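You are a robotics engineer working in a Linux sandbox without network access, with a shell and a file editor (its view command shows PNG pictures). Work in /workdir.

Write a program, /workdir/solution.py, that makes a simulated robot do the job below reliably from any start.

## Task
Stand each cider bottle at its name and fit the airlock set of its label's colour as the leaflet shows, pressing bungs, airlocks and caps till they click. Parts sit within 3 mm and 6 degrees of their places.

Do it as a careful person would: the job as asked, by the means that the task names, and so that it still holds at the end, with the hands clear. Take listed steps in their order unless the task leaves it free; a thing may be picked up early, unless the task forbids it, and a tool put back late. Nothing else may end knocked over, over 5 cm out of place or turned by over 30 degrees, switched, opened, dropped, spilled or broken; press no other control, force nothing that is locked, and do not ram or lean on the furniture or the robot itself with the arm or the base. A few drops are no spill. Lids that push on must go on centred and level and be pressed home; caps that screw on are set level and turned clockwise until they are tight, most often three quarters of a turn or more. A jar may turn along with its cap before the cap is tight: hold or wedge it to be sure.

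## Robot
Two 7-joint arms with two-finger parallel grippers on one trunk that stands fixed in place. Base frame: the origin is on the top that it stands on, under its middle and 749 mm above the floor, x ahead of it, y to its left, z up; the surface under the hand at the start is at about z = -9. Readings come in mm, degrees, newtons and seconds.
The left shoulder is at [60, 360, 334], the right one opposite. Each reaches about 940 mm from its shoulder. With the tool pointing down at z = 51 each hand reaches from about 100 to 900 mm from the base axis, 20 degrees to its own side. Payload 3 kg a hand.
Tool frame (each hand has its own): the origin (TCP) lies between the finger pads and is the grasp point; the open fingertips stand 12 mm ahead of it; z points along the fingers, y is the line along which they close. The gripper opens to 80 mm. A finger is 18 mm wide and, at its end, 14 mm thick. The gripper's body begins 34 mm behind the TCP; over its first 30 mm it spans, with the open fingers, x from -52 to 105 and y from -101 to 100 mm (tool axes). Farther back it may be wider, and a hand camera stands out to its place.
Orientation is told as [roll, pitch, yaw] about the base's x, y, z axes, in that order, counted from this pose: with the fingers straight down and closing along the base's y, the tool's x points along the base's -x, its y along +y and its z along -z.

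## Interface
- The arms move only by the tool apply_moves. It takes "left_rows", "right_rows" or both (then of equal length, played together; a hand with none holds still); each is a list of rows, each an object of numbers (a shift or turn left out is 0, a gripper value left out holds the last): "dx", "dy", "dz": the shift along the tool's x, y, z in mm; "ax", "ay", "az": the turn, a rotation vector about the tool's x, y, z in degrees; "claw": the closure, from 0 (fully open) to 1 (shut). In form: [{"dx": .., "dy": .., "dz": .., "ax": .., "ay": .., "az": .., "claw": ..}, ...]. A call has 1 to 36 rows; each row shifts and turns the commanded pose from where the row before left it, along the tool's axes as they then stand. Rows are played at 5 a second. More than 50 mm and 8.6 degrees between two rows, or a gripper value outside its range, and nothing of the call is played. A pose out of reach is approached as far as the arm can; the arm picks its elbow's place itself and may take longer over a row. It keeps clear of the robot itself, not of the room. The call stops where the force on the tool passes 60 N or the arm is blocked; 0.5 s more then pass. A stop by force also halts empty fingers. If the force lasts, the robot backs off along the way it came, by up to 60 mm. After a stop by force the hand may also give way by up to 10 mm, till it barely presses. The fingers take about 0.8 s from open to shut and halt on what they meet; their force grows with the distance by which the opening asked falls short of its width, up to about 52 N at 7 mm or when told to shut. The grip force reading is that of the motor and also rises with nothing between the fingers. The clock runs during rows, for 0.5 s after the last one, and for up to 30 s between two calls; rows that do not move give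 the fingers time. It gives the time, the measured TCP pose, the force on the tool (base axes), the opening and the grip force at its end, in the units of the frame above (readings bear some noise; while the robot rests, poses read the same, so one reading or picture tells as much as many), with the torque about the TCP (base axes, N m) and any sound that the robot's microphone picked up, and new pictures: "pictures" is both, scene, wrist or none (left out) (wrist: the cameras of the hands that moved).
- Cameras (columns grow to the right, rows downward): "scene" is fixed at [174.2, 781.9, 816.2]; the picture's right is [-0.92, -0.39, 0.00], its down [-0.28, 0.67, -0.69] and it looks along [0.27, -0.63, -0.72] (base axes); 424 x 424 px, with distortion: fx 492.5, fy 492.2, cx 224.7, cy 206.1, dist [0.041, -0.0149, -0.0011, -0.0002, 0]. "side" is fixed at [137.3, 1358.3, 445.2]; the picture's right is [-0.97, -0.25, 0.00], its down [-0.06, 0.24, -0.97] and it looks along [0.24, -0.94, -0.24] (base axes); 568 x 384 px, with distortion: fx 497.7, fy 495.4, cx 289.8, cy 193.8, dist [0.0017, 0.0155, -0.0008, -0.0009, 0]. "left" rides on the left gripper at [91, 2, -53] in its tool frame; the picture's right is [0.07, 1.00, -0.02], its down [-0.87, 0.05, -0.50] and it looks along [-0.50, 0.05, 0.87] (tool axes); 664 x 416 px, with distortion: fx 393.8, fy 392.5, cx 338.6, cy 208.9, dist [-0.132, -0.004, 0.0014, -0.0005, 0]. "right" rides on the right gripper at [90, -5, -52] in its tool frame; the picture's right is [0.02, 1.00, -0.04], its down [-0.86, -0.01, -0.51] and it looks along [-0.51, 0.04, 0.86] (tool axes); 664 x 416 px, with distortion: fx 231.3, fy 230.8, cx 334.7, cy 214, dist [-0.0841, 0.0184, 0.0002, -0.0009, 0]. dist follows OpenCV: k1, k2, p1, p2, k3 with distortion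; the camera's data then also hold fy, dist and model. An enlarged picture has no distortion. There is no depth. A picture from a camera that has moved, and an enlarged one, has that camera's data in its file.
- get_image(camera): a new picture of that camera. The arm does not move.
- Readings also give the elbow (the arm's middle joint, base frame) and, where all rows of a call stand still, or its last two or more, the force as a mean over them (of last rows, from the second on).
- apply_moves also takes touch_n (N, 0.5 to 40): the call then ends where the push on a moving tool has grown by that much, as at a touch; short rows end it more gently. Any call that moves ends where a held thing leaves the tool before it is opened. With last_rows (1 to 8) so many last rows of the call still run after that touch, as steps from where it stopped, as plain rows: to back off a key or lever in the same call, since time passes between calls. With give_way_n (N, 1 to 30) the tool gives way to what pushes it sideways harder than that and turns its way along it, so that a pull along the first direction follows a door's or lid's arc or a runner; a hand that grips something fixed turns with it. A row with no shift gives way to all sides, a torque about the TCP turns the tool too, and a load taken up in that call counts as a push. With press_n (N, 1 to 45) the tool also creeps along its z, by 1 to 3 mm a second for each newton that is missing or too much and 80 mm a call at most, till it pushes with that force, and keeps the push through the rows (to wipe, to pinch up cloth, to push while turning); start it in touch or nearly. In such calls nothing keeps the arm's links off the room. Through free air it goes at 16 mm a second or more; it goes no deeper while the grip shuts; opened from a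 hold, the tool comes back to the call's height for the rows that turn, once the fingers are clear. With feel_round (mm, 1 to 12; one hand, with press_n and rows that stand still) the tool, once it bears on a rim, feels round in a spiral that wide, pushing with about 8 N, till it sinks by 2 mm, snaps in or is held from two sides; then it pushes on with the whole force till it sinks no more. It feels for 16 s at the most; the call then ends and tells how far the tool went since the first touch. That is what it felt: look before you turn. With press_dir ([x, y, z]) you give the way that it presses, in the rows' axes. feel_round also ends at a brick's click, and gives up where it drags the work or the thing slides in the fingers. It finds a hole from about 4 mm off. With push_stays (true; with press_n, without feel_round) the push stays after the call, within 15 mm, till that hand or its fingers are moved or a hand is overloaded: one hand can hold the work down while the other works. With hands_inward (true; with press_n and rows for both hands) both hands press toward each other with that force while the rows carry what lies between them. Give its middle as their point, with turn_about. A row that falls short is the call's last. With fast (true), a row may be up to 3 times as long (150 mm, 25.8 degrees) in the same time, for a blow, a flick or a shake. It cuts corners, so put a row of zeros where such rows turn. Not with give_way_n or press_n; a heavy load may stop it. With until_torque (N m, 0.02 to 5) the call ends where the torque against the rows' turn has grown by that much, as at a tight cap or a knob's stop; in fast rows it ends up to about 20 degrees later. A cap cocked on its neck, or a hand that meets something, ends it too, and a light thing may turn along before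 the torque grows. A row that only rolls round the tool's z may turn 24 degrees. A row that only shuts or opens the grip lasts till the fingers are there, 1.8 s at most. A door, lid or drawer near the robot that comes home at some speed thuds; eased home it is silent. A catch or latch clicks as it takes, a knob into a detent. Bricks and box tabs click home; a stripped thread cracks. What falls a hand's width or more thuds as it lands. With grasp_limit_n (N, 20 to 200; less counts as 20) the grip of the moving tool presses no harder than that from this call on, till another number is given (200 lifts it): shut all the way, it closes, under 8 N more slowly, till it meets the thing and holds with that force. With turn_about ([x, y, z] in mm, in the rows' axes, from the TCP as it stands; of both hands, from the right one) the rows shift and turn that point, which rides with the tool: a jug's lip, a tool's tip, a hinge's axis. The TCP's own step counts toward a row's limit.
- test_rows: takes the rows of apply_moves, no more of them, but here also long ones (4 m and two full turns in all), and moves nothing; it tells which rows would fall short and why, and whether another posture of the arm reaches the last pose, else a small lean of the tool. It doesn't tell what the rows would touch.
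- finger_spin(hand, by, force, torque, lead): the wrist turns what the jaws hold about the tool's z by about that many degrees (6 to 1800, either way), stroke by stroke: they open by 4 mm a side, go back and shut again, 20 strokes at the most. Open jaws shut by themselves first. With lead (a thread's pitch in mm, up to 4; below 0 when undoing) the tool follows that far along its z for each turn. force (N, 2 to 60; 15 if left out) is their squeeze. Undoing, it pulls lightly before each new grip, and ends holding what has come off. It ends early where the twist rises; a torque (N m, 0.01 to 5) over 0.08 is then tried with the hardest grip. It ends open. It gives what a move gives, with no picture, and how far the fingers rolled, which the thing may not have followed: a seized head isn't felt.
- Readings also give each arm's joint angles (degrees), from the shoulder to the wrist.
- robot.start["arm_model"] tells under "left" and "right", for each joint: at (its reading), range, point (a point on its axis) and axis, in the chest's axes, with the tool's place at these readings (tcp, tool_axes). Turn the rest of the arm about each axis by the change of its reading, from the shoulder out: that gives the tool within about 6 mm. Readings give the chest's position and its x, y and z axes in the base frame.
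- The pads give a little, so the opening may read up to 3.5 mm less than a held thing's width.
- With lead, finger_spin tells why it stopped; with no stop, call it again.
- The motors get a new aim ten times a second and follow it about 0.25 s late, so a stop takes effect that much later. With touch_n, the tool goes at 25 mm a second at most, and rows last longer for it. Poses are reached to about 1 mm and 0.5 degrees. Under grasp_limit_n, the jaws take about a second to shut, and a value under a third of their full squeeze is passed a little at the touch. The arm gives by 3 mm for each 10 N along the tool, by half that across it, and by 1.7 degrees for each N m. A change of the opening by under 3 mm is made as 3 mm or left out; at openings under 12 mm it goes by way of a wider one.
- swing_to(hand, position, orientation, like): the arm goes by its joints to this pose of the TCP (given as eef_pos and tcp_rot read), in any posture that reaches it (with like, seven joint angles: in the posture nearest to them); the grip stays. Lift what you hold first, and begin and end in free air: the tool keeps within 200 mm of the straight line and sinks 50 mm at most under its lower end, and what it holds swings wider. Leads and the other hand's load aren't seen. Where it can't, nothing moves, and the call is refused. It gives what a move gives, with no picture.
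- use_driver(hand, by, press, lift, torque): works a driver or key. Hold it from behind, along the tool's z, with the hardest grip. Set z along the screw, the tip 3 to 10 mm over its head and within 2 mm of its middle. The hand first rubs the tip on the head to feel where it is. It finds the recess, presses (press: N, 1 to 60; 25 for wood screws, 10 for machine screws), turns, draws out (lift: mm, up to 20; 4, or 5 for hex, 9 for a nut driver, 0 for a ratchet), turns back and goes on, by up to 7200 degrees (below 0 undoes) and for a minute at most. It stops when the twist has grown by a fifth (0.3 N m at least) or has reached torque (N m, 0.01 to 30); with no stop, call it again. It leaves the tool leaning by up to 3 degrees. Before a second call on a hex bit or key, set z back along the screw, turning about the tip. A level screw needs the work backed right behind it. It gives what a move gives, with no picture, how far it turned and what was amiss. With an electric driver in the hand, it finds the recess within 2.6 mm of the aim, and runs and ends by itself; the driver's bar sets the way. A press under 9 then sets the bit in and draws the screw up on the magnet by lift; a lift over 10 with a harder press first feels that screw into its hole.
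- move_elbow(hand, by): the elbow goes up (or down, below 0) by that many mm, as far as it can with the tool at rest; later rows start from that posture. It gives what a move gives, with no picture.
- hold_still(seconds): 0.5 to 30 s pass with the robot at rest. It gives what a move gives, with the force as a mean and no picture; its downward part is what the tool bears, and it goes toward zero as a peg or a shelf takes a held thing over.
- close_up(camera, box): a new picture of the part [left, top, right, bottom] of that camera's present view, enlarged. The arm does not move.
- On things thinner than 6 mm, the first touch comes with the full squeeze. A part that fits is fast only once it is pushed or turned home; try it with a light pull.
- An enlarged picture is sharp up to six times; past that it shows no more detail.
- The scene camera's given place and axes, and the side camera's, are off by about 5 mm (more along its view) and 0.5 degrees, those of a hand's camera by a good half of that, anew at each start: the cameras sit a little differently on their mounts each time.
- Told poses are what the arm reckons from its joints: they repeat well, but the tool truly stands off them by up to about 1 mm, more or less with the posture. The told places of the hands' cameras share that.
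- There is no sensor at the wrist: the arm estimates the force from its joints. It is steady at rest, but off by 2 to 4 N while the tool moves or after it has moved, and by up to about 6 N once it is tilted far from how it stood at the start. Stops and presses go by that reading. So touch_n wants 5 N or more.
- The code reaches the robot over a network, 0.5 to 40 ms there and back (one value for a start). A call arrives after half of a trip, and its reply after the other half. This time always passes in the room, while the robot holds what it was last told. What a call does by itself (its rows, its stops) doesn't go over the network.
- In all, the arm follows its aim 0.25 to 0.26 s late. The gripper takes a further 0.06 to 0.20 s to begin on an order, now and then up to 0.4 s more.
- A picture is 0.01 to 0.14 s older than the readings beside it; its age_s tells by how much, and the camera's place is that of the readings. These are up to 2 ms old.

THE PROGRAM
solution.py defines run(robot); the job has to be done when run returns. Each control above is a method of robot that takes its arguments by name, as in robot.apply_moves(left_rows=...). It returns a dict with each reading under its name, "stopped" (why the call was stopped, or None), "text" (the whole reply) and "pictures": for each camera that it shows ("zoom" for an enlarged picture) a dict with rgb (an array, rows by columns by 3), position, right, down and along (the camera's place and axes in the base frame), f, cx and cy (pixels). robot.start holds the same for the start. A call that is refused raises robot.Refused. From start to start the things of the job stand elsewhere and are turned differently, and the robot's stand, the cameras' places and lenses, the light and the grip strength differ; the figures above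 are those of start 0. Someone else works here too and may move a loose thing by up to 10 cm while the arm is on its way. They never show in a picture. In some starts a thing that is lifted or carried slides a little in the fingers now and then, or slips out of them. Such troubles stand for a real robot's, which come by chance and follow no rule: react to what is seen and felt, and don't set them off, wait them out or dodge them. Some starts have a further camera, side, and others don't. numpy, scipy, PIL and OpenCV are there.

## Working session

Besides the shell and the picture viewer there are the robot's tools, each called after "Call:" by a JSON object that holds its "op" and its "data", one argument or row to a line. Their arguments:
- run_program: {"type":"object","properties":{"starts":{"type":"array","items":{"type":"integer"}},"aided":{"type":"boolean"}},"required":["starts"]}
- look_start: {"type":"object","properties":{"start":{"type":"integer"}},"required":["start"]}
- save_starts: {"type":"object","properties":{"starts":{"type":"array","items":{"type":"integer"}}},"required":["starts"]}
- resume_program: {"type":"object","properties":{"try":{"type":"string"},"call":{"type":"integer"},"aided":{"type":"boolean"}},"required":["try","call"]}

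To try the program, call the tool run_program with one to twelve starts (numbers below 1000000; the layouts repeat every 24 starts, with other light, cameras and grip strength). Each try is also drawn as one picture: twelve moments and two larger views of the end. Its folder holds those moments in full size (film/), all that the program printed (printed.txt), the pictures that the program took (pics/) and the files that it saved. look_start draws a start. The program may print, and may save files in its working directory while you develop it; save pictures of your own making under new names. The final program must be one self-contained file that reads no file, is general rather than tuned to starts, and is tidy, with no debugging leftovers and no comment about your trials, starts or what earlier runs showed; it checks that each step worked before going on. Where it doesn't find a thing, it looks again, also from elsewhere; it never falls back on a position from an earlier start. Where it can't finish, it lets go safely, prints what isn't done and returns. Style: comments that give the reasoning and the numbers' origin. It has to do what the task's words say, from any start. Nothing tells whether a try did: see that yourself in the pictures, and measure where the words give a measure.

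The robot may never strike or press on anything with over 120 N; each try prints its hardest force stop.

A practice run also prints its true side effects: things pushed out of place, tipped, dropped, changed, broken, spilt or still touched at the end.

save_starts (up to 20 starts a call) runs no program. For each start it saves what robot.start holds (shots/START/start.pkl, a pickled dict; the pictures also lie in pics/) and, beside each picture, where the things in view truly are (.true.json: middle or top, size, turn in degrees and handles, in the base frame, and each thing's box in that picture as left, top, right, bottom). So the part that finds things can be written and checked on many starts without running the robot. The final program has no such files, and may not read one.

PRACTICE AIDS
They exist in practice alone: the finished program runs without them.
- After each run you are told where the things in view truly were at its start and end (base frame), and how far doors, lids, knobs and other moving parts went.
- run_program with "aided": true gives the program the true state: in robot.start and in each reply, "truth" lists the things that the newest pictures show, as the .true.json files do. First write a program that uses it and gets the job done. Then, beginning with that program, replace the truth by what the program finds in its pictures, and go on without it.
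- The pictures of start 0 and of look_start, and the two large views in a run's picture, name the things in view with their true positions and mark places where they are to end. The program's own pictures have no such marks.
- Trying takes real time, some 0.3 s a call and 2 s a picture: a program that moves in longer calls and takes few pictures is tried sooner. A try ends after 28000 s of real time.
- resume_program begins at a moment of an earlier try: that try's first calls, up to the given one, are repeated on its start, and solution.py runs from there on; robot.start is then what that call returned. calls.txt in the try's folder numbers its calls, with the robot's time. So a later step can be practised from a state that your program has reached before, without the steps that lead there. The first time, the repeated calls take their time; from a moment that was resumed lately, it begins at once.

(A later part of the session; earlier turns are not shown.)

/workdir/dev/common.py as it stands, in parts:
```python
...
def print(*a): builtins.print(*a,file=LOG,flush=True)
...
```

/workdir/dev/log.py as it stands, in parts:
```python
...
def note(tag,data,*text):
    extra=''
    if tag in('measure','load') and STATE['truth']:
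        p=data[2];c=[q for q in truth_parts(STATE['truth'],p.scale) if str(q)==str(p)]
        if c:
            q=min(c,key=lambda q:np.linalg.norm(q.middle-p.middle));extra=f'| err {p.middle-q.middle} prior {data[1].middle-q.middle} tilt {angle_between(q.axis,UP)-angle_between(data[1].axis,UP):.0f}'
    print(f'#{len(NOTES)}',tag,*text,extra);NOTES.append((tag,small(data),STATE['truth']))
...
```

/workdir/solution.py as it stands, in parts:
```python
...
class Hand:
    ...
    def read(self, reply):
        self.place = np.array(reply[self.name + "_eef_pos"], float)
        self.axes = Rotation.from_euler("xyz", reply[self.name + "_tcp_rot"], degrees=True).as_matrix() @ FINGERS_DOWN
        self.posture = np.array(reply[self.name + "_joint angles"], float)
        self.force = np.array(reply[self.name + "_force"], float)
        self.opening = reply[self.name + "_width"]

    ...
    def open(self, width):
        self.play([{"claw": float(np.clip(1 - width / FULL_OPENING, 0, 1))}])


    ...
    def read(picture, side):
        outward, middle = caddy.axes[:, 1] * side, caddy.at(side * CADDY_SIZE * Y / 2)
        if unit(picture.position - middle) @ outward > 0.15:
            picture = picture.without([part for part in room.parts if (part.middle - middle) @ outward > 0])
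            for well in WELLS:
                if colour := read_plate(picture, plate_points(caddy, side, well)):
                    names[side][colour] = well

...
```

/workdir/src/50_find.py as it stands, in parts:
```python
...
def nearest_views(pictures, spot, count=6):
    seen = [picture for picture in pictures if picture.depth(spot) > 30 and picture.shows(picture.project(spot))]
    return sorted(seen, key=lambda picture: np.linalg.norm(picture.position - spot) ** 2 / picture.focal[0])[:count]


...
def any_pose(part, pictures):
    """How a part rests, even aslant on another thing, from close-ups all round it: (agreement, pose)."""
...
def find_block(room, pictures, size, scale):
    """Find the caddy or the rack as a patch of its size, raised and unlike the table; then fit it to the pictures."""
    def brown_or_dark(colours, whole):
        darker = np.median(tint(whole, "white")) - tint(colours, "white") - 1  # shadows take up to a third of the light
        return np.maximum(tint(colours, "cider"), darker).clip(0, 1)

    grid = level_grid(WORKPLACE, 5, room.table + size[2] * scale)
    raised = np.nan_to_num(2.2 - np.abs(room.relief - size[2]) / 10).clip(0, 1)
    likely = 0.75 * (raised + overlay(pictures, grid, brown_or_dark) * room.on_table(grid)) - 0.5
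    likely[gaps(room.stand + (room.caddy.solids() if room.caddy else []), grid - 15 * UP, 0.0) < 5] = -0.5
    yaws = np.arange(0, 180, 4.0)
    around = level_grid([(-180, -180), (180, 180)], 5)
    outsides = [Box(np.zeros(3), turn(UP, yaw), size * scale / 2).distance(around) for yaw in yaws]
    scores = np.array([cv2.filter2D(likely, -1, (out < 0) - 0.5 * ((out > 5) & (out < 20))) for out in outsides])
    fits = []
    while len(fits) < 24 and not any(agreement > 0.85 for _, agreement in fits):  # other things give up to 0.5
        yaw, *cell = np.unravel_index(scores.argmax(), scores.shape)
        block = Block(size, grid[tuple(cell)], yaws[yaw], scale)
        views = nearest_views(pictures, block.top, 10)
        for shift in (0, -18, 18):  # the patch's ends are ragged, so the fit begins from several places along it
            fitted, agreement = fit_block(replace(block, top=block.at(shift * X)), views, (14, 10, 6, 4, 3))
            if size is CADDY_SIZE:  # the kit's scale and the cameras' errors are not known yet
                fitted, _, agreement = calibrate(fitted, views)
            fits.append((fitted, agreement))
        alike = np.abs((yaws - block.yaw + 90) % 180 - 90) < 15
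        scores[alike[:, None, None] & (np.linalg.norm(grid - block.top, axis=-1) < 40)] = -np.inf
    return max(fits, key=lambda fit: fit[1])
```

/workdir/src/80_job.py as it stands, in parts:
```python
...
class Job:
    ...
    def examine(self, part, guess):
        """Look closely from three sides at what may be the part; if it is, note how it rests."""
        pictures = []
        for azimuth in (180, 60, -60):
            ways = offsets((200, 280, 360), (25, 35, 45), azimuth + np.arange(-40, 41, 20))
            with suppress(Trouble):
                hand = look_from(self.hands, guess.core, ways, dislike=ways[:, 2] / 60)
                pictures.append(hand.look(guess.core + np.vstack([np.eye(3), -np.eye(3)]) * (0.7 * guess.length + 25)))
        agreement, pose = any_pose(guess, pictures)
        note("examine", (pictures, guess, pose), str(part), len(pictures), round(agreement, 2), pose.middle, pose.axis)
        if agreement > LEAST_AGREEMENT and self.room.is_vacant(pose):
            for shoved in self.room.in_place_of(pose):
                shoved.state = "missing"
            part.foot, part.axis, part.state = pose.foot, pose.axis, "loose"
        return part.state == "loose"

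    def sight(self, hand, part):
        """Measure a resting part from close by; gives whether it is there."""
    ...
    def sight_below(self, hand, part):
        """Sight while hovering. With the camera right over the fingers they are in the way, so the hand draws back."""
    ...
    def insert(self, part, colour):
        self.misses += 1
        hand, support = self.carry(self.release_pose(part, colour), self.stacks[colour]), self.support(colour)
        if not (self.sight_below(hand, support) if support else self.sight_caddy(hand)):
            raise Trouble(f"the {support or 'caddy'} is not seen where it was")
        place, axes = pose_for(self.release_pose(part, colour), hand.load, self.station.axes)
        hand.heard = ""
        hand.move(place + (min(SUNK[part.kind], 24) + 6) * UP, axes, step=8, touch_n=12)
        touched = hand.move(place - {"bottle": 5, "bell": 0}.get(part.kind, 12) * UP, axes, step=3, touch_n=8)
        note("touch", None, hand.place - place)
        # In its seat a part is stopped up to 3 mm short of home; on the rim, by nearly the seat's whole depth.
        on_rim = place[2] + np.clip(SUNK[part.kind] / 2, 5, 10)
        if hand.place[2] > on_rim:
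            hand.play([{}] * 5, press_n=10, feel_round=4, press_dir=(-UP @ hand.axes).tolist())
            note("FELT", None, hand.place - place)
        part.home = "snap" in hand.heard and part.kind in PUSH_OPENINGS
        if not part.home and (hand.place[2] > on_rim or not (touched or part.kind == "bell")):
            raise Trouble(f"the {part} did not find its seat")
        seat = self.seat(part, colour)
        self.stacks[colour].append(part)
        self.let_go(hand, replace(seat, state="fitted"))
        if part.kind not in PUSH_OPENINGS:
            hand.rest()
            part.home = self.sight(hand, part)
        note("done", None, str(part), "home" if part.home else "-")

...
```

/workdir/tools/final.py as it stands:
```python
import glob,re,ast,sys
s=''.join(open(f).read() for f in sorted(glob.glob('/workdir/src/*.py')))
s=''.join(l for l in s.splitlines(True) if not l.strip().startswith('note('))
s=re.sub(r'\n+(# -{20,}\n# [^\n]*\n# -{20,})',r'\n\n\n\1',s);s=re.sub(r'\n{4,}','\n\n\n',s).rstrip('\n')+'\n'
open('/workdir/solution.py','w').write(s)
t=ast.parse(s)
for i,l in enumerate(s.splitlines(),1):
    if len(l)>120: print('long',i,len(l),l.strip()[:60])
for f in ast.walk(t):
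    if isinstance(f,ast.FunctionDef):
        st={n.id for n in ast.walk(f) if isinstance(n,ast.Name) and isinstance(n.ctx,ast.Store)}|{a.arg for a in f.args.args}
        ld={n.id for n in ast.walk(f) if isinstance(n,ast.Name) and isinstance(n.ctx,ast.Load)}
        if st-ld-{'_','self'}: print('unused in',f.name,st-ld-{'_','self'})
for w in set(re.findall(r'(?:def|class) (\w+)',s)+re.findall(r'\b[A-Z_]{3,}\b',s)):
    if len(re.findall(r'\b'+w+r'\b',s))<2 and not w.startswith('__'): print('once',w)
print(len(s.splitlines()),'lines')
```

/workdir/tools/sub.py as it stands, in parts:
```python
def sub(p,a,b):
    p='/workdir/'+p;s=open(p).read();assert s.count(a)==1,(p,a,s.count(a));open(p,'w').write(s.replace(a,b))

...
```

```bash
cd /workdir && cat tools/sub.py && python3 - <<'E'
import sys; sys.path.insert(0,'tools')
from sub import sub
sub('src/80_job.py','''        agreement, pose = any_pose(guess, pictures)
''','''        if not pictures:
            return False
        agreement, pose = any_pose(guess, pictures)
''')
sub('src/80_job.py','''            part.home = self.sight(hand, part)
''','''            part.home = self.sight_below(hand, part)
''')
sub('src/50_find.py','''        views = nearest_views(pictures, block.top, 10)
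''','''        views = nearest_views(pictures, block.top, 10) or pictures
''')
E
python3 tools/final.py; grep -n "note(" solution.py | head; python3 -m pyflakes solution.py 2>&1 | head; ls view | head -50; ls data
```

```text
def sub(p,a,b):
    p='/workdir/'+p;s=open(p).read();assert s.count(a)==1,(p,a,s.count(a));open(p,'w').write(s.replace(a,b))

def between(f,a,b,new):
    s=open(f).read();i=s.index(a);j=s.index(b,i);open(f,'w').write(s[:i]+new+s[j:])
once BORDER_REPLICATE
once TCP
once run
once INTER_LINEAR
once STEREO_SGBM_MODE_HH
once FONT_HERSHEY_DUPLEX
once TM_CCORR
once TERM_CRITERIA_COUNT
once INTER_AREA
2149 lines
python3.13: No module named pyflakes
a.png
b.png
layouts.png
m_scene.png
truth.txt
cal0.pkl
e0.pkl
final_v1.py
fits.pkl
guard.pkl
hard.pkl
hard0.pkl
lfits.pkl
loads.pkl
lying.pkl
p0.pkl
plates.pkl
s0.pkl
s1.pkl
s2.pkl
tr.pkl
v0.pkl
v3.pkl
v5.pkl
v6.pkl
```

```bash
cd /workdir && grep -c "note(" solution.py; grep -n "if not pictures\|or pictures$\|part.home = self.sight" solution.py; md5sum solution.py; cp solution.py data/final_v2.py; python3 -c "import ast;ast.parse(open('solution.py').read())"
```

```text
0
1045:        views = nearest_views(pictures, block.top, 10) or pictures
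1815:        if not pictures:
2032:            part.home = self.sight_below(hand, part)
df0b5428e9e6eb3ced37b1c5f294dfab  solution.py
```

Call:
{"op": "run_program", "data": {
  "starts": [4032,4033,4034,4035,4036,4037,4038,4039,4040,4041,4042,4043]
}}

```text
start 4032: the program ran to its end; ended at 1141 s after 934 calls; force stops 0; side effects: none; picture: runs/039_start4032/film.png
truly, at the start (base frame, mm): bottle caddy middle [336.0, 257.0, 7.0], turned -106.0 degrees; apple cider bottle middle [408.0, 469.0, 65.0], turned 79.0 degrees; airlock bell middle [467.0, 183.0, 8.0], turned 66.0 degrees; pear cider bottle middle [507.0, 369.0, 65.0], turned 163.0 degrees; airlock bell middle [315.0, -4.0, 8.0], turned 6.0 degrees; cherry cider bottle middle [513.0, 473.0, 65.0], turned 155.0 degrees; airlock bell middle [462.0, -268.0, 8.0], turned 161.0 degrees; green bung middle [341.0, 48.0, 4.0], turned 72.0 degrees; green airlock middle [336.0, -245.0, 7.0], turned -36.0 degrees; green airlock cap middle [160.0, -167.0, -3.0], turned 158.0 degrees; yellow bung middle [161.0, 100.0, 4.0], turned 27.0 degrees; yellow airlock middle [479.0, -20.0, 7.0], turned -22.0 degrees; yellow airlock cap middle [261.0, 60.0, -3.0], turned 117.0 degrees; red bung middle [394.0, 45.0, 4.0], turned -124.0 degrees; red airlock middle [494.0, -166.0, 7.0], turned 88.0 degrees; red airlock cap middle [334.0, -314.0, -3.0], turned -109.0 degrees
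truly, at the end (base frame, mm): bottle caddy middle [336.0, 258.0, 7.0], turned -106.0 degrees; apple cider bottle middle [362.0, 353.0, 73.0], turned 70.0 degrees; airlock bell middle [311.0, 162.0, 189.0], turned -4.0 degrees; pear cider bottle middle [336.0, 259.0, 73.0], turned -176.0 degrees; airlock bell middle [364.0, 351.0, 189.0], turned 127.0 degrees; cherry cider bottle middle [310.0, 161.0, 73.0], turned 76.0 degrees; airlock bell middle [336.0, 259.0, 189.0], turned -14.0 degrees; green bung middle [362.0, 353.0, 147.0], turned 164.0 degrees; green airlock middle [362.0, 353.0, 180.0], turned 40.0 degrees; green airlock cap middle [362.0, 353.0, 218.0], turned 148.0 degrees; yellow bung middle [336.0, 259.0, 147.0], turned -25.0 degrees; yellow airlock middle [336.0, 259.0, 180.0], turned -20.0 degrees; yellow airlock cap middle [336.0, 259.0, 218.0], turned 167.0 degrees; red bung middle [310.0, 161.0, 147.0], turned -146.0 degrees; red airlock middle [310.0, 161.0, 180.0], turned -50.0 degrees; red airlock cap middle [310.0, 161.0, 218.0], turned 101.0 degrees
Setback with the green bung: the green bung is not where it was.
Setback with the green bung: the green bung is not where it was.
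Apple: done.
Pear: done.
Cherry: done.

start 4033: the program ran to its end; ended at 1103 s after 893 calls; force stops 0; side effects: none; picture: runs/039_start4033/film.png
truly, at the start (base frame, mm): bottle caddy middle [232.0, 139.0, 15.0], turned -96.0 degrees; apple cider bottle middle [328.0, 431.0, 73.0], turned -54.0 degrees; airlock bell middle [495.0, 67.0, 16.0], turned 104.0 degrees; pear cider bottle middle [526.0, 333.0, 73.0], turned -71.0 degrees; airlock bell middle [178.0, -122.0, 16.0], turned -101.0 degrees; cherry cider bottle middle [254.0, 475.0, 73.0], turned 75.0 degrees; airlock bell middle [219.0, -225.0, 16.0], turned -117.0 degrees; green bung middle [347.0, -98.0, 12.0], turned -111.0 degrees; green airlock middle [473.0, -321.0, 15.0], turned -158.0 degrees; green airlock cap middle [342.0, -220.0, 5.0], turned -68.0 degrees; yellow bung middle [340.0, 93.0, 12.0], turned 158.0 degrees; yellow airlock middle [483.0, -132.0, 15.0], turned 70.0 degrees; yellow airlock cap middle [286.0, -367.0, 5.0], turned -120.0 degrees; red bung middle [454.0, 16.0, 12.0], turned -130.0 degrees; red airlock middle [519.0, -238.0, 15.0], turned -45.0 degrees; red airlock cap middle [138.0, -215.0, 5.0], turned -146.0 degrees
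truly, at the end (base frame, mm): bottle caddy middle [232.0, 140.0, 15.0], turned -96.0 degrees; apple cider bottle middle [244.0, 239.0, 80.0], turned 20.0 degrees; airlock bell middle [232.0, 141.0, 195.0], turned 163.0 degrees; pear cider bottle middle [232.0, 140.0, 80.0], turned 69.0 degrees; airlock bell middle [243.0, 240.0, 195.0], turned -103.0 degrees; cherry cider bottle middle [221.0, 41.0, 80.0], turned 17.0 degrees; airlock bell middle [221.0, 41.0, 195.0], turned 143.0 degrees; green bung middle [244.0, 239.0, 153.0], turned -161.0 degrees; green airlock middle [244.0, 239.0, 186.0], turned 35.0 degrees; green airlock cap middle [244.0, 239.0, 224.0], turned 102.0 degrees; yellow bung middle [232.0, 140.0, 153.0], turned 149.0 degrees; yellow airlock middle [232.0, 140.0, 186.0], turned 39.0 degrees; yellow airlock cap middle [232.0, 140.0, 224.0], turned 120.0 degrees; red bung middle [221.0, 41.0, 153.0], turned -80.0 degrees; red airlock middle [221.0, 41.0, 186.0], turned 39.0 degrees; red airlock cap middle [221.0, 41.0, 224.0], turned 114.0 degrees
Setback with the red bottle: the red bottle is not in the fingers.
Apple: done.
Pear: done.
Cherry: done.

start 4034: the program ran to its end; ended at 1144 s after 920 calls; force stops 0; side effects: none; picture: runs/039_start4034/film.png
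truly, at the start (base frame, mm): bottle caddy middle [196.0, 151.0, 14.0], turned -174.0 degrees; apple cider bottle middle [226.0, 301.0, 72.0], turned 97.0 degrees; airlock bell middle [550.0, 267.0, 15.0], turned -164.0 degrees; pear cider bottle middle [350.0, 424.0, 72.0], turned -104.0 degrees; airlock bell middle [389.0, 35.0, 15.0], turned -81.0 degrees; cherry cider bottle middle [400.0, 211.0, 72.0], turned -99.0 degrees; airlock bell middle [567.0, -93.0, 15.0], turned -81.0 degrees; green bung middle [364.0, -121.0, 11.0], turned -56.0 degrees; green airlock middle [325.0, -430.0, 15.0], turned 24.0 degrees; green airlock cap middle [300.0, -200.0, 5.0], turned 103.0 degrees; yellow bung middle [243.0, -127.0, 11.0], turned 115.0 degrees; yellow airlock middle [443.0, -67.0, 15.0], turned -22.0 degrees; yellow airlock cap middle [236.0, -309.0, 5.0], turned -95.0 degrees; red bung middle [222.0, -197.0, 11.0], turned -107.0 degrees; red airlock middle [370.0, -235.0, 15.0], turned 36.0 degrees; red airlock cap middle [91.0, -228.0, 5.0], turned -160.0 degrees
truly, at the end (base frame, mm): bottle caddy middle [196.0, 152.0, 14.0], turned -174.0 degrees; apple cider bottle middle [293.0, 163.0, 80.0], turned 96.0 degrees; airlock bell middle [295.0, 162.0, 194.0], turned -12.0 degrees; pear cider bottle middle [196.0, 153.0, 80.0], turned -45.0 degrees; airlock bell middle [195.0, 155.0, 194.0], turned -121.0 degrees; cherry cider bottle middle [99.0, 144.0, 80.0], turned -119.0 degrees; airlock bell middle [99.0, 143.0, 194.0], turned 6.0 degrees; green bung middle [293.0, 163.0, 152.0], turned -94.0 degrees; green airlock middle [293.0, 163.0, 184.0], turned 24.0 degrees; green airlock cap middle [293.0, 163.0, 222.0], turned 83.0 degrees; yellow bung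 middle [196.0, 153.0, 152.0], turned 52.0 degrees; yellow airlock middle [196.0, 153.0, 184.0], turned -41.0 degrees; yellow airlock cap middle [196.0, 153.0, 222.0], turned -176.0 degrees; red bung middle [99.0, 144.0, 152.0], turned -17.0 degrees; red airlock middle [99.0, 144.0, 184.0], turned -105.0 degrees; red airlock cap middle [99.0, 144.0, 222.0], turned 50.0 degrees
Apple: done.
Pear: done.
Cherry: done.

start 4035: the program ran to its end; ended at 2700 s after 2223 calls; force stops 0; side effects: none; picture: runs/039_start4035/film.png
truly, at the start (base frame, mm): bottle caddy middle [283.0, 86.0, 12.0], turned -92.0 degrees; apple cider bottle middle [295.0, 514.0, 68.0], turned 154.0 degrees; airlock bell middle [191.0, 38.0, 13.0], turned 86.0 degrees; pear cider bottle middle [511.0, 376.0, 68.0], turned -167.0 degrees; airlock bell middle [406.0, -3.0, 13.0], turned -31.0 degrees; cherry cider bottle middle [311.0, 351.0, 68.0], turned 9.0 degrees; airlock bell middle [91.0, -111.0, 13.0], turned 15.0 degrees; green bung middle [118.0, -44.0, 9.0], turned 107.0 degrees; green airlock middle [500.0, -258.0, 12.0], turned -68.0 degrees; green airlock cap middle [197.0, -229.0, 2.0], turned 121.0 degrees; yellow bung middle [409.0, 132.0, 9.0], turned 131.0 degrees; yellow airlock middle [500.0, -68.0, 12.0], turned -120.0 degrees; yellow airlock cap middle [304.0, -332.0, 2.0], turned -140.0 degrees; red bung middle [252.0, -170.0, 9.0], turned -160.0 degrees; red airlock middle [368.0, -117.0, 12.0], turned 66.0 degrees; red airlock cap middle [286.0, -241.0, 2.0], turned -115.0 degrees
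truly, at the end (base frame, mm): bottle caddy middle [283.0, 86.0, 12.0], turned -92.0 degrees; apple cider bottle middle [286.0, 180.0, 75.0], turned 83.0 degrees; airlock bell middle [285.0, 181.0, 186.0], turned -144.0 degrees; pear cider bottle middle [284.0, 86.0, 75.0], turned 153.0 degrees; airlock bell middle [406.0, -3.0, 13.0], turned -31.0 degrees; cherry cider bottle middle [281.0, -8.0, 75.0], turned 97.0 degrees; green bung middle [286.0, 180.0, 146.0], turned 124.0 degrees; green airlock middle [286.0, 180.0, 177.0], turned 10.0 degrees; green airlock cap middle [286.0, 180.0, 214.0], turned 41.0 degrees; yellow bung middle [284.0, 86.0, 146.0], turned 124.0 degrees; yellow airlock middle [284.0, 86.0, 177.0], turned 40.0 degrees; yellow airlock cap middle [284.0, 86.0, 214.0], turned 49.0 degrees; red bung middle [261.0, -232.0, 9.0], turned 74.0 degrees; red airlock middle [368.0, -117.0, 12.0], turned 66.0 degrees; red airlock cap middle [291.0, -243.0, 2.0], turned -115.0 degrees
Setback with the red bung: the red bung is not where it was.
Setback with the red bung: the red bung is nowhere to be seen.
Setback with the red bung: the red bung is nowhere to be seen.
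Setback with the red bung: the red bung is nowhere to be seen.
Setback with the red bung: the red bung is nowhere to be seen.
Setback with the red bung: the red bung is nowhere to be seen.
Apple: done.
Pear: done.
Cherry: not done: bung, airlock, bell, cap.

start 4036: the program ran to its end; ended at 1161 s after 972 calls; force stops 0; side effects: none; picture: runs/039_start4036/film.png
truly, at the start (base frame, mm): bottle caddy middle [291.0, 169.0, 14.0], turned -65.0 degrees; apple cider bottle middle [336.0, 603.0, 69.0], turned 65.0 degrees; airlock bell middle [595.0, 278.0, 15.0], turned -12.0 degrees; pear cider bottle middle [322.0, 388.0, 69.0], turned 29.0 degrees; airlock bell middle [452.0, 282.0, 15.0], turned 33.0 degrees; cherry cider bottle middle [517.0, 376.0, 69.0], turned -144.0 degrees; airlock bell middle [217.0, -41.0, 15.0], turned -169.0 degrees; green bung middle [152.0, -79.0, 12.0], turned -105.0 degrees; green airlock middle [371.0, -223.0, 15.0], turned -114.0 degrees; green airlock cap middle [150.0, -167.0, 5.0], turned -67.0 degrees; yellow bung middle [367.0, 457.0, 12.0], turned -100.0 degrees; yellow airlock middle [495.0, 59.0, 15.0], turned 105.0 degrees; yellow airlock cap middle [236.0, -179.0, 5.0], turned -77.0 degrees; red bung middle [315.0, -14.0, 12.0], turned -115.0 degrees; red airlock middle [392.0, -90.0, 15.0], turned 20.0 degrees; red airlock cap middle [345.0, -62.0, 5.0], turned -93.0 degrees
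truly, at the end (base frame, mm): bottle caddy middle [244.0, 141.0, 14.0], turned -66.0 degrees; apple cider bottle middle [206.0, 227.0, 76.0], turned -35.0 degrees; airlock bell middle [243.0, 142.0, 185.0], turned 138.0 degrees; pear cider bottle middle [243.0, 142.0, 76.0], turned 79.0 degrees; airlock bell middle [207.0, 227.0, 185.0], turned -7.0 degrees; cherry cider bottle middle [284.0, 57.0, 76.0], turned -54.0 degrees; airlock bell middle [284.0, 57.0, 185.0], turned -140.0 degrees; green bung middle [206.0, 227.0, 145.0], turned -145.0 degrees; green airlock middle [206.0, 227.0, 176.0], turned 26.0 degrees; green airlock cap middle [206.0, 227.0, 212.0], turned -96.0 degrees; yellow bung middle [243.0, 142.0, 145.0], turned -159.0 degrees; yellow airlock middle [243.0, 142.0, 176.0], turned 34.0 degrees; yellow airlock cap middle [243.0, 142.0, 212.0], turned -97.0 degrees; red bung middle [284.0, 57.0, 145.0], turned -75.0 degrees; red airlock middle [284.0, 57.0, 176.0], turned 103.0 degrees; red airlock cap middle [284.0, 57.0, 212.0], turned -122.0 degrees
Looking round: the views of the caddy do not agree.
Apple: done.
Pear: done.
Cherry: done.

start 4037: the program ran to its end; ended at 1105 s after 928 calls; force stops 0; side effects: none; picture: runs/039_start4037/film.png
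truly, at the start (base frame, mm): bottle caddy middle [254.0, 175.0, 8.0], turned -7.0 degrees; apple cider bottle middle [354.0, 470.0, 66.0], turned -44.0 degrees; airlock bell middle [381.0, -121.0, 9.0], turned -6.0 degrees; pear cider bottle middle [236.0, 421.0, 66.0], turned -27.0 degrees; airlock bell middle [469.0, 40.0, 9.0], turned -84.0 degrees; cherry cider bottle middle [438.0, 365.0, 66.0], turned 164.0 degrees; airlock bell middle [408.0, -166.0, 9.0], turned -78.0 degrees; green bung middle [170.0, -238.0, 5.0], turned 2.0 degrees; green airlock middle [481.0, -379.0, 9.0], turned -155.0 degrees; green airlock cap middle [249.0, -221.0, -2.0], turned 44.0 degrees; yellow bung middle [268.0, 0.0, 5.0], turned -176.0 degrees; yellow airlock middle [543.0, -90.0, 41.0], turned -163.0 degrees; yellow airlock cap middle [357.0, -433.0, -2.0], turned -126.0 degrees; red bung middle [415.0, 275.0, 5.0], turned -50.0 degrees; red airlock middle [375.0, -261.0, 9.0], turned -93.0 degrees; red airlock cap middle [67.0, -220.0, -2.0], turned 124.0 degrees
truly, at the end (base frame, mm): bottle caddy middle [255.0, 175.0, 8.0], turned -7.0 degrees; apple cider bottle middle [156.0, 187.0, 73.0], turned 0.0 degrees; airlock bell middle [158.0, 187.0, 188.0], turned -58.0 degrees; pear cider bottle middle [255.0, 175.0, 73.0], turned 33.0 degrees; airlock bell middle [352.0, 165.0, 188.0], turned -23.0 degrees; cherry cider bottle middle [352.0, 164.0, 73.0], turned -26.0 degrees; airlock bell middle [255.0, 175.0, 188.0], turned -39.0 degrees; green bung middle [156.0, 187.0, 146.0], turned -96.0 degrees; green airlock middle [156.0, 187.0, 178.0], turned -113.0 degrees; green airlock cap middle [156.0, 187.0, 216.0], turned -15.0 degrees; yellow bung middle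 [255.0, 175.0, 146.0], turned 175.0 degrees; yellow airlock middle [255.0, 175.0, 178.0], turned -123.0 degrees; yellow airlock cap middle [255.0, 175.0, 216.0], turned -106.0 degrees; red bung middle [352.0, 164.0, 146.0], turned -112.0 degrees; red airlock middle [352.0, 164.0, 178.0], turned 0.0 degrees; red airlock cap middle [352.0, 164.0, 216.0], turned 54.0 degrees
Apple: done.
Pear: done.
Cherry: done.

start 4038: the program ran to its end; ended at 1221 s after 986 calls; force stops 0; side effects: none; picture: runs/039_start4038/film.png
truly, at the start (base frame, mm): bottle caddy middle [184.0, 136.0, 15.0], turned 96.0 degrees; apple cider bottle middle [209.0, 395.0, 70.0], turned 66.0 degrees; airlock bell middle [437.0, -75.0, 16.0], turned 71.0 degrees; pear cider bottle middle [456.0, 431.0, 70.0], turned 0.0 degrees; airlock bell middle [408.0, -22.0, 16.0], turned 124.0 degrees; cherry cider bottle middle [489.0, 512.0, 70.0], turned -133.0 degrees; airlock bell middle [341.0, -369.0, 16.0], turned 112.0 degrees; green bung middle [282.0, -101.0, 12.0], turned 145.0 degrees; green airlock middle [363.0, -305.0, 47.0], turned 16.0 degrees; green airlock cap middle [88.0, -138.0, 5.0], turned 106.0 degrees; yellow bung middle [152.0, -191.0, 12.0], turned -81.0 degrees; yellow airlock middle [555.0, -91.0, 15.0], turned 22.0 degrees; yellow airlock cap middle [198.0, -275.0, 5.0], turned 68.0 degrees; red bung middle [330.0, 63.0, 12.0], turned 51.0 degrees; red airlock middle [487.0, -210.0, 15.0], turned 80.0 degrees; red airlock cap middle [355.0, -85.0, 5.0], turned 164.0 degrees
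truly, at the end (base frame, mm): bottle caddy middle [185.0, 137.0, 15.0], turned 96.0 degrees; apple cider bottle middle [195.0, 44.0, 78.0], turned 76.0 degrees; airlock bell middle [173.0, 230.0, 187.0], turned 39.0 degrees; pear cider bottle middle [185.0, 138.0, 78.0], turned -80.0 degrees; airlock bell middle [195.0, 45.0, 187.0], turned -147.0 degrees; cherry cider bottle middle [173.0, 229.0, 78.0], turned 148.0 degrees; airlock bell middle [186.0, 137.0, 187.0], turned -48.0 degrees; green bung middle [195.0, 44.0, 147.0], turned 110.0 degrees; green airlock middle [195.0, 44.0, 178.0], turned 177.0 degrees; green airlock cap middle [195.0, 44.0, 215.0], turned 137.0 degrees; yellow bung middle [185.0, 138.0, 147.0], turned -158.0 degrees; yellow airlock middle [185.0, 138.0, 178.0], turned 0.0 degrees; yellow airlock cap middle [185.0, 138.0, 215.0], turned -36.0 degrees; red bung middle [173.0, 229.0, 147.0], turned 32.0 degrees; red airlock middle [173.0, 229.0, 178.0], turned -40.0 degrees; red airlock cap middle [173.0, 229.0, 215.0], turned 83.0 degrees
Setback with the yellow cap: the yellow cap is not in the fingers.
Apple: done.
Pear: done.
Cherry: done.

start 4039: the program ran to its end; ended at 1049 s after 877 calls; force stops 0; side effects: none; picture: runs/039_start4039/film.png
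truly, at the start (base frame, mm): bottle caddy middle [394.0, 66.0, 9.0], turned -4.0 degrees; apple cider bottle middle [347.0, 509.0, 63.0], turned -34.0 degrees; airlock bell middle [316.0, -18.0, 10.0], turned 98.0 degrees; pear cider bottle middle [420.0, 384.0, 63.0], turned 37.0 degrees; airlock bell middle [409.0, -13.0, 10.0], turned 18.0 degrees; cherry cider bottle middle [148.0, 263.0, 63.0], turned 4.0 degrees; airlock bell middle [148.0, 68.0, 10.0], turned -132.0 degrees; green bung middle [442.0, 256.0, 6.0], turned 98.0 degrees; green airlock middle [375.0, -331.0, 9.0], turned -46.0 degrees; green airlock cap middle [163.0, -256.0, -1.0], turned -173.0 degrees; yellow bung middle [240.0, -122.0, 6.0], turned 90.0 degrees; yellow airlock middle [358.0, -77.0, 9.0], turned -82.0 degrees; yellow airlock cap middle [294.0, -240.0, -1.0], turned 21.0 degrees; red bung middle [122.0, -25.0, 6.0], turned -43.0 degrees; red airlock middle [507.0, -108.0, 9.0], turned 95.0 degrees; red airlock cap middle [102.0, -195.0, -1.0], turned -170.0 degrees
truly, at the end (base frame, mm): bottle caddy middle [394.0, 66.0, 9.0], turned -4.0 degrees; apple cider bottle middle [302.0, 72.0, 71.0], turned -114.0 degrees; airlock bell middle [302.0, 72.0, 179.0], turned -179.0 degrees; pear cider bottle middle [393.0, 66.0, 71.0], turned -43.0 degrees; airlock bell middle [393.0, 65.0, 179.0], turned 66.0 degrees; cherry cider bottle middle [488.0, 61.0, 71.0], turned 4.0 degrees; airlock bell middle [487.0, 61.0, 179.0], turned 147.0 degrees; green bung middle [302.0, 72.0, 140.0], turned 53.0 degrees; green airlock middle [302.0, 72.0, 170.0], turned 40.0 degrees; green airlock cap middle [302.0, 72.0, 206.0], turned 97.0 degrees; yellow bung middle [393.0, 66.0, 140.0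], turned -156.0 degrees; yellow airlock middle [393.0, 66.0, 170.0], turned -20.0 degrees; yellow airlock cap middle [393.0, 66.0, 206.0], turned -123.0 degrees; red bung middle [488.0, 61.0, 140.0], turned -50.0 degrees; red airlock middle [488.0, 61.0, 170.0], turned -20.0 degrees; red airlock cap middle [488.0, 61.0, 206.0], turned 160.0 degrees
Setback with the green bung: the green bung is not where it was.
Apple: done.
Pear: done.
Cherry: done.

start 4040: the program ran to its end; ended at 1109 s after 900 calls; force stops 0; side effects: none; picture: runs/039_start4040/film.png
truly, at the start (base frame, mm): bottle caddy middle [321.0, 197.0, 10.0], turned -92.0 degrees; apple cider bottle middle [283.0, 591.0, 66.0], turned -29.0 degrees; airlock bell middle [164.0, -63.0, 11.0], turned 95.0 degrees; pear cider bottle middle [288.0, 394.0, 66.0], turned -142.0 degrees; airlock bell middle [456.0, 153.0, 11.0], turned -113.0 degrees; cherry cider bottle middle [411.0, 422.0, 66.0], turned -159.0 degrees; airlock bell middle [104.0, 90.0, 11.0], turned 56.0 degrees; green bung middle [219.0, -96.0, 7.0], turned 18.0 degrees; green airlock middle [585.0, -106.0, 10.0], turned -156.0 degrees; green airlock cap middle [262.0, -260.0, 0.0], turned 46.0 degrees; yellow bung middle [188.0, 105.0, 7.0], turned 67.0 degrees; yellow airlock middle [384.0, -34.0, 10.0], turned 82.0 degrees; yellow airlock cap middle [323.0, -153.0, 0.0], turned 126.0 degrees; red bung middle [334.0, -47.0, 7.0], turned -80.0 degrees; red airlock middle [554.0, -5.0, 10.0], turned 125.0 degrees; red airlock cap middle [143.0, -201.0, 0.0], turned -1.0 degrees
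truly, at the end (base frame, mm): bottle caddy middle [322.0, 198.0, 10.0], turned -92.0 degrees; apple cider bottle middle [325.0, 293.0, 74.0], turned -99.0 degrees; airlock bell middle [326.0, 292.0, 186.0], turned 15.0 degrees; pear cider bottle middle [322.0, 199.0, 74.0], turned -100.0 degrees; airlock bell middle [320.0, 200.0, 186.0], turned -123.0 degrees; cherry cider bottle middle [317.0, 102.0, 74.0], turned 141.0 degrees; airlock bell middle [317.0, 101.0, 186.0], turned 57.0 degrees; green bung middle [325.0, 293.0, 145.0], turned 8.0 degrees; green airlock middle [325.0, 293.0, 177.0], turned 25.0 degrees; green airlock cap middle [325.0, 293.0, 214.0], turned -64.0 degrees; yellow bung middle [322.0, 199.0, 145.0], turned -161.0 degrees; yellow airlock middle [322.0, 199.0, 177.0], turned -9.0 degrees; yellow airlock cap middle [322.0, 199.0, 214.0], turned 115.0 degrees; red bung middle [317.0, 102.0, 145.0], turned 159.0 degrees; red airlock middle [317.0, 102.0, 177.0], turned -21.0 degrees; red airlock cap middle [317.0, 102.0, 214.0], turned -81.0 degrees
Apple: done.
Pear: done.
Cherry: done.

start 4041: the program ran to its end; ended at 950 s after 794 calls; force stops 0; side effects: none; picture: runs/039_start4041/film.png
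truly, at the start (base frame, mm): bottle caddy middle [319.0, 71.0, 9.0], turned -94.0 degrees; apple cider bottle middle [264.0, 334.0, 65.0], turned 162.0 degrees; airlock bell middle [343.0, 318.0, 10.0], turned 118.0 degrees; pear cider bottle middle [469.0, 236.0, 65.0], turned -153.0 degrees; airlock bell middle [400.0, -38.0, 10.0], turned 59.0 degrees; cherry cider bottle middle [360.0, 468.0, 65.0], turned -48.0 degrees; airlock bell middle [456.0, -254.0, 10.0], turned 156.0 degrees; green bung middle [156.0, -31.0, 6.0], turned -99.0 degrees; green airlock middle [434.0, -377.0, 10.0], turned 143.0 degrees; green airlock cap middle [287.0, -229.0, -1.0], turned -149.0 degrees; yellow bung middle [246.0, -153.0, 6.0], turned -95.0 degrees; yellow airlock middle [538.0, -172.0, 10.0], turned 29.0 degrees; yellow airlock cap middle [208.0, -235.0, -1.0], turned -124.0 degrees; red bung middle [450.0, 165.0, 6.0], turned 31.0 degrees; red airlock middle [363.0, -212.0, 42.0], turned -71.0 degrees; red airlock cap middle [34.0, -209.0, -1.0], turned -86.0 degrees
truly, at the end (base frame, mm): bottle caddy middle [319.0, 71.0, 9.0], turned -94.0 degrees; apple cider bottle middle [326.0, 165.0, 73.0], turned -158.0 degrees; airlock bell middle [319.0, 73.0, 185.0], turned 177.0 degrees; pear cider bottle middle [318.0, 72.0, 73.0], turned -93.0 degrees; airlock bell middle [312.0, -27.0, 185.0], turned 60.0 degrees; cherry cider bottle middle [313.0, -25.0, 73.0], turned -147.0 degrees; airlock bell middle [327.0, 165.0, 185.0], turned 176.0 degrees; green bung middle [326.0, 165.0, 144.0], turned -90.0 degrees; green airlock middle [326.0, 165.0, 176.0], turned 10.0 degrees; green airlock cap middle [326.0, 165.0, 213.0], turned -160.0 degrees; yellow bung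 middle [318.0, 72.0, 144.0], turned -123.0 degrees; yellow airlock middle [318.0, 72.0, 176.0], turned -23.0 degrees; yellow airlock cap middle [318.0, 72.0, 213.0], turned 166.0 degrees; red bung middle [313.0, -25.0, 144.0], turned -81.0 degrees; red airlock middle [313.0, -25.0, 176.0], turned -143.0 degrees; red airlock cap middle [313.0, -25.0, 213.0], turned -155.0 degrees
Apple: done.
Pear: done.
Cherry: done.

start 4042: the program ran to its end; ended at 1136 s after 930 calls; force stops 0; side effects: none; picture: runs/039_start4042/film.png
truly, at the start (base frame, mm): bottle caddy middle [283.0, 214.0, 10.0], turned -88.0 degrees; apple cider bottle middle [440.0, 336.0, 67.0], turned 16.0 degrees; airlock bell middle [130.0, -89.0, 11.0], turned -17.0 degrees; pear cider bottle middle [308.0, 418.0, 67.0], turned -6.0 degrees; airlock bell middle [422.0, 225.0, 11.0], turned 83.0 degrees; cherry cider bottle middle [311.0, 599.0, 67.0], turned -38.0 degrees; airlock bell middle [467.0, 140.0, 11.0], turned 165.0 degrees; green bung middle [377.0, 331.0, 7.0], turned -48.0 degrees; green airlock middle [545.0, -209.0, 10.0], turned -57.0 degrees; green airlock cap middle [119.0, -221.0, 0.0], turned 84.0 degrees; yellow bung middle [118.0, 50.0, 7.0], turned -167.0 degrees; yellow airlock middle [458.0, -47.0, 43.0], turned -50.0 degrees; yellow airlock cap middle [232.0, -87.0, 0.0], turned -81.0 degrees; red bung middle [307.0, 20.0, 7.0], turned 63.0 degrees; red airlock middle [494.0, -101.0, 43.0], turned -168.0 degrees; red airlock cap middle [396.0, -186.0, 0.0], turned 22.0 degrees
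truly, at the end (base frame, mm): bottle caddy middle [284.0, 214.0, 10.0], turned -88.0 degrees; apple cider bottle middle [281.0, 313.0, 75.0], turned 97.0 degrees; airlock bell middle [283.0, 214.0, 189.0], turned 22.0 degrees; pear cider bottle middle [282.0, 215.0, 75.0], turned 64.0 degrees; airlock bell middle [287.0, 119.0, 189.0], turned 54.0 degrees; cherry cider bottle middle [286.0, 117.0, 75.0], turned -128.0 degrees; airlock bell middle [281.0, 313.0, 189.0], turned -80.0 degrees; green bung middle [281.0, 313.0, 147.0], turned -39.0 degrees; green airlock middle [281.0, 313.0, 179.0], turned -8.0 degrees; green airlock cap middle [281.0, 313.0, 217.0], turned 3.0 degrees; yellow bung middle [282.0, 215.0, 147.0], turned 154.0 degrees; yellow airlock middle [282.0, 215.0, 179.0], turned -38.0 degrees; yellow airlock cap middle [282.0, 215.0, 217.0], turned -161.0 degrees; red bung middle [286.0, 117.0, 147.0], turned 78.0 degrees; red airlock middle [286.0, 117.0, 179.0], turned -148.0 degrees; red airlock cap middle [286.0, 117.0, 217.0], turned 2.0 degrees
Setback with the white bell: the white bell is not where it was.
Apple: done.
Pear: done.
Cherry: done.

start 4043: the program ran to its end; ended at 905 s after 739 calls; force stops 0; side effects: none; picture: runs/039_start4043/film.png
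truly, at the start (base frame, mm): bottle caddy middle [165.0, 91.0, 13.0], turned -100.0 degrees; apple cider bottle middle [413.0, 298.0, 69.0], turned -174.0 degrees; airlock bell middle [320.0, -57.0, 14.0], turned 168.0 degrees; pear cider bottle middle [301.0, 342.0, 69.0], turned 96.0 degrees; airlock bell middle [302.0, 136.0, 14.0], turned -46.0 degrees; cherry cider bottle middle [381.0, 478.0, 69.0], turned -50.0 degrees; airlock bell middle [361.0, -43.0, 14.0], turned 74.0 degrees; green bung middle [357.0, 250.0, 11.0], turned 76.0 degrees; green airlock middle [516.0, -356.0, 14.0], turned 11.0 degrees; green airlock cap middle [346.0, -185.0, 4.0], turned 43.0 degrees; yellow bung middle [149.0, -99.0, 11.0], turned -87.0 degrees; yellow airlock middle [518.0, -73.0, 14.0], turned 180.0 degrees; yellow airlock cap middle [156.0, -204.0, 4.0], turned 6.0 degrees; red bung middle [238.0, -214.0, 11.0], turned -110.0 degrees; red airlock middle [565.0, -164.0, 14.0], turned -57.0 degrees; red airlock cap middle [242.0, -410.0, 4.0], turned 100.0 degrees
truly, at the end (base frame, mm): bottle caddy middle [165.0, 91.0, 13.0], turned -100.0 degrees; apple cider bottle middle [181.0, 184.0, 76.0], turned -144.0 degrees; airlock bell middle [148.0, -1.0, 186.0], turned -164.0 degrees; pear cider bottle middle [164.0, 90.0, 76.0], turned 146.0 degrees; airlock bell middle [302.0, 136.0, 14.0], turned -46.0 degrees; cherry cider bottle middle [147.0, -2.0, 76.0], turned -151.0 degrees; airlock bell middle [181.0, 184.0, 186.0], turned 7.0 degrees; green bung middle [181.0, 184.0, 146.0], turned 96.0 degrees; green airlock middle [181.0, 184.0, 177.0], turned 1.0 degrees; green airlock cap middle [181.0, 184.0, 213.0], turned -68.0 degrees; yellow bung middle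 [103.0, -74.0, 10.0], turned -106.0 degrees; yellow airlock middle [518.0, -73.0, 14.0], turned 180.0 degrees; yellow airlock cap middle [156.0, -204.0, 4.0], turned 6.0 degrees; red bung middle [147.0, -2.0, 146.0], turned -128.0 degrees; red airlock middle [147.0, -2.0, 177.0], turned -38.0 degrees; red airlock cap middle [147.0, -2.0, 213.0], turned -110.0 degrees
Setback with the yellow bung: the yellow bung is not in the fingers.
Setback with the yellow bung: no hand can get at the yellow bung and bring it to its place.
Setback with the yellow bung: no hand can get at the yellow bung and bring it to its place.
Setback with the yellow bung: no hand can get at the yellow bung and bring it to its place.
Setback with the yellow bung: no hand can get at the yellow bung and bring it to its place.
Setback with the yellow bung: no hand can get at the yellow bung and bring it to its place.
Setback with the yellow bung: no hand can get at the yellow bung and bring it to its place.
Setback with the yellow bung: no hand can get at the yellow bung and bring it to its place.
Setback with the yellow bung: no hand can get at the yellow bung and bring it to its place.
Setback with the yellow bung: no hand can get at the yellow bung and bring it to its place.
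Setback with the yellow bung: no hand can get at the yellow bung and bring it to its place.
Setback with the yellow bung: no hand can get at the yellow bung and bring it to its place.
Setback with the yellow bung: no hand can get at the yellow bung and bring it to its place.
Setback with the yellow bung: no hand can get at the yellow bung and bring it to its place.
Apple: done.
Pear: not done: bung, airlock, bell, cap.
Cherry: done.
```

```bash
cd /workdir && cat tools/last.py; cat tools/state.py; cat tools/mc.py; ls runs/039_start4035/pics | wc -l; ls runs/039_start4035/pics/*.png | sed 's/.*\///' | tr '\n' ' ' | cut -c1-1500
```

```text
import sys,glob,os;sys.path.insert(0,'/workdir/tools')
from dat import *
# last.py RUN a b [n]: the program's own pictures number a..b (negative: from the end)
run=sys.argv[1];F=sorted(glob.glob(f'runs/{run}/pics/*.png'),key=lambda f:int(os.path.basename(f).split('_')[0]))
a,b=int(sys.argv[2]),int(sys.argv[3]);F=F[a:b or None]
n=int(sys.argv[4]) if len(sys.argv)>4 else 4
sheet([label(cv2.imread(f),os.path.basename(f)) for f in F],n,size=(1500//n,1100//n))
import sys;sys.path.insert(0,'/workdir/tools')
from recon import *
def state(run,n):
    """room with the true parts at note n"""
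    room,L,R,views,N=recon(run)
    T={}
    for t,x,tr in N[:n+1]:
        bells=[q for q in tr if 'bell' in q['name']]
        if len(bells)==3: T.update({('b',i):q for i,q in enumerate(bells)})
        T.update({q['name']:q for q in tr if 'bell' not in q['name']})
    room.caddy,room.parts,_=truth_things(list(T.values()));room.table=room.caddy.at(-CADDY_SIZE*UP)[2]
    for p in room.parts:
        if abs(p.axis[2])<.99: p.foot,p.axis=p.middle-turn(UP,-90.)@p.axis*p.length/2,turn(UP,-90.)@p.axis
        if min(np.linalg.norm((p.foot-room.caddy.at(w*100*X))[:2]) for w in(-1,0,1))<6: p.state='fitted'
    return room,L,R,N
def get(room,name): return [p for p in room.parts if str(p)==name][0]
"""Monte Carlo: move the part that is about to be taken by 50-100 mm, list cases with no grip -> data/hard.pkl"""
import os;os.environ['OMP_NUM_THREADS']='1';os.environ['OPENBLAS_NUM_THREADS']='1'
import sys;sys.path.insert(0,'/workdir/tools')
from state import *
import glob
from multiprocessing import Pool
def setup(room,N,n):
    T={}
    for t,x,tr in N[:n+1]:
        bells=[q for q in tr if 'bell' in q['name']]
        if len(bells)==3: T.update({('b',i):q for i,q in enumerate(bells)})
        T.update({q['name']:q for q in tr if 'bell' not in q['name']})
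    room.caddy,room.parts,_=truth_things(list(T.values()));room.table=room.caddy.at(-CADDY_SIZE*UP)[2]
    for p in room.parts:
        if abs(p.axis[2])<.99: p.foot,p.axis=p.middle-turn(UP,-90.)@p.axis*p.length/2,turn(UP,-90.)@p.axis
        if min(np.linalg.norm((p.foot-room.caddy.at(w*100*X))[:2]) for w in(-1,0,1))<6: p.state='fitted'
def one(run):
    room,L,R,views,N=recon(run);rng=np.random.default_rng(1);out=[];seen=set();count=0
    for n,(t,x,tr) in enumerate(N):
        if t!='measure' or N[n-1][0]!='plan': continue
        want=big(x[1]);setup(room,N,n)
        part=min([p for p in room.parts if str(p)==str(want)],key=lambda p:np.linalg.norm(p.middle-want.middle));foot=part.foot
        if part.state!='loose' or (part.kind=='airlock' and not part.lying) or (str(part) in seen and part.kind!='bell'): continue
        seen.add(str(part));k=0
        for _ in range(40):
            part.foot=foot+turn(UP,rng.uniform(0,360))@X*rng.uniform(50,100)
            c,r=part.spheres()
            if room.gaps(c+8*UP*(part.kind=='cap'),r,[part]).min()<2 or not room.on_table(part.middle[None])[0]: continue
            count+=1;k+=1
            if not any(find_station(h,part,held,[part]).cost<np.inf for held,_ in sorted(table_grips(part),key=lambda g:g[1]) for h in(L,R)): out.append((run,n,room.parts.index(part),part.foot))
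            if k==5: break
    return count,out
if __name__=='__main__':
    runs={}
    for r in sorted(glob.glob('runs/03[0-9]_*')):
        if os.path.exists(r+'/notes.pkl') and not r.endswith(('3037','3034')): runs[int(r.split('start')[1])%24]=os.path.basename(r)
    with Pool(2) as P: R=P.map(one,list(runs.values()),1)
    H=sum((o for _,o in R),[]);pickle.dump(H,open('data/hard.pkl','wb'));print(len(runs),'layouts',sum(c for c,_ in R),'cases',len(H),'hard')
654
000_left.png 000_right.png 000_scene.png 000_side.png 016_left.png 019_left.png 023_left.png 026_left.png 027_zoom.png 033_left.png 036_left.png 037_zoom.png 041_left.png 044_left.png 049_left.png 052_left.png 053_zoom.png 060_left.png 064_left.png 065_zoom.png 078_right.png 081_right.png 085_right.png 088_right.png 089_zoom.png 096_right.png 1001_zoom.png 1008_zoom.png 100_right.png 1015_zoom.png 101_zoom.png 1022_zoom.png 1031_zoom.png 1042_zoom.png 104_right.png 1054_zoom.png 1059_zoom.png 1062_zoom.png 1072_zoom.png 1076_zoom.png 107_right.png 1082_zoom.png 1088_zoom.png 1093_zoom.png 1096_zoom.png 1102_zoom.png 1108_zoom.png 1113_zoom.png 1116_zoom.png 1124_zoom.png 1129_zoom.png 112_right.png 1135_zoom.png 1139_zoom.png 1145_zoom.png 1151_zoom.png 1155_zoom.png 115_right.png 1160_zoom.png 1168_zoom.png 116_zoom.png 1172_zoom.png 1180_zoom.png 1190_zoom.png 1199_zoom.png 1206_zoom.png 1211_zoom.png 1223_zoom.png 1227_zoom.png 122_right.png 1231_zoom.png 1236_zoom.png 1240_zoom.png 1247_zoom.png 1254_zoom.png 1257_zoom.png 1264_zoom.png 126_right.png 1271_zoom.png 127_zoom.png 1284_zoom.png 1294_zoom.png 1310_zoom.png 1317_zoom.png 1322_zoom.png 1335_zoom.png 133_right.png 1340_zoom.png 1343_zoom.png 1354_zoom.png 1358_zoom.png 1364_zoom.png 1373_zoom.png 1378_zoom.png 1381_zoom.png 1385_zoom.png 1388_zoom.png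 138_right.png 1392_zoom.png 1398_zoom.png 1404_zoom.png 1409_zoom.png 1412_zoom.png 1419_zoom.png 1424_zoom.png 1430_zoom.png 1435_zoom.png 143_right.png 1441_zoom.
```

```bash
cd /workdir && python3 - <<'E'
import glob,os,json
F=sorted(glob.glob('runs/039_start4035/pics/*.png'),key=lambda f:int(os.path.basename(f).split('_')[0]))
print([ (i,os.path.basename(f)[:-9]) for i,f in enumerate(F) if 66<=i<96])
E
python3 tools/last.py 039_start4035 72 92 5
```

```text
[(66, '340'), (67, '351'), (68, '385'), (69, '397'), (70, '398'), (71, '418'), (72, '451'), (73, '456'), (74, '460'), (75, '467'), (76, '473'), (77, '478'), (78, '481'), (79, '486'), (80, '492'), (81, '500'), (82, '506'), (83, '514'), (84, '519'), (85, '522'), (86, '529'), (87, '534'), (88, '541'), (89, '545'), (90, '551'), (91, '557'), (92, '561'), (93, '567'), (94, '575'), (95, '579')]
```

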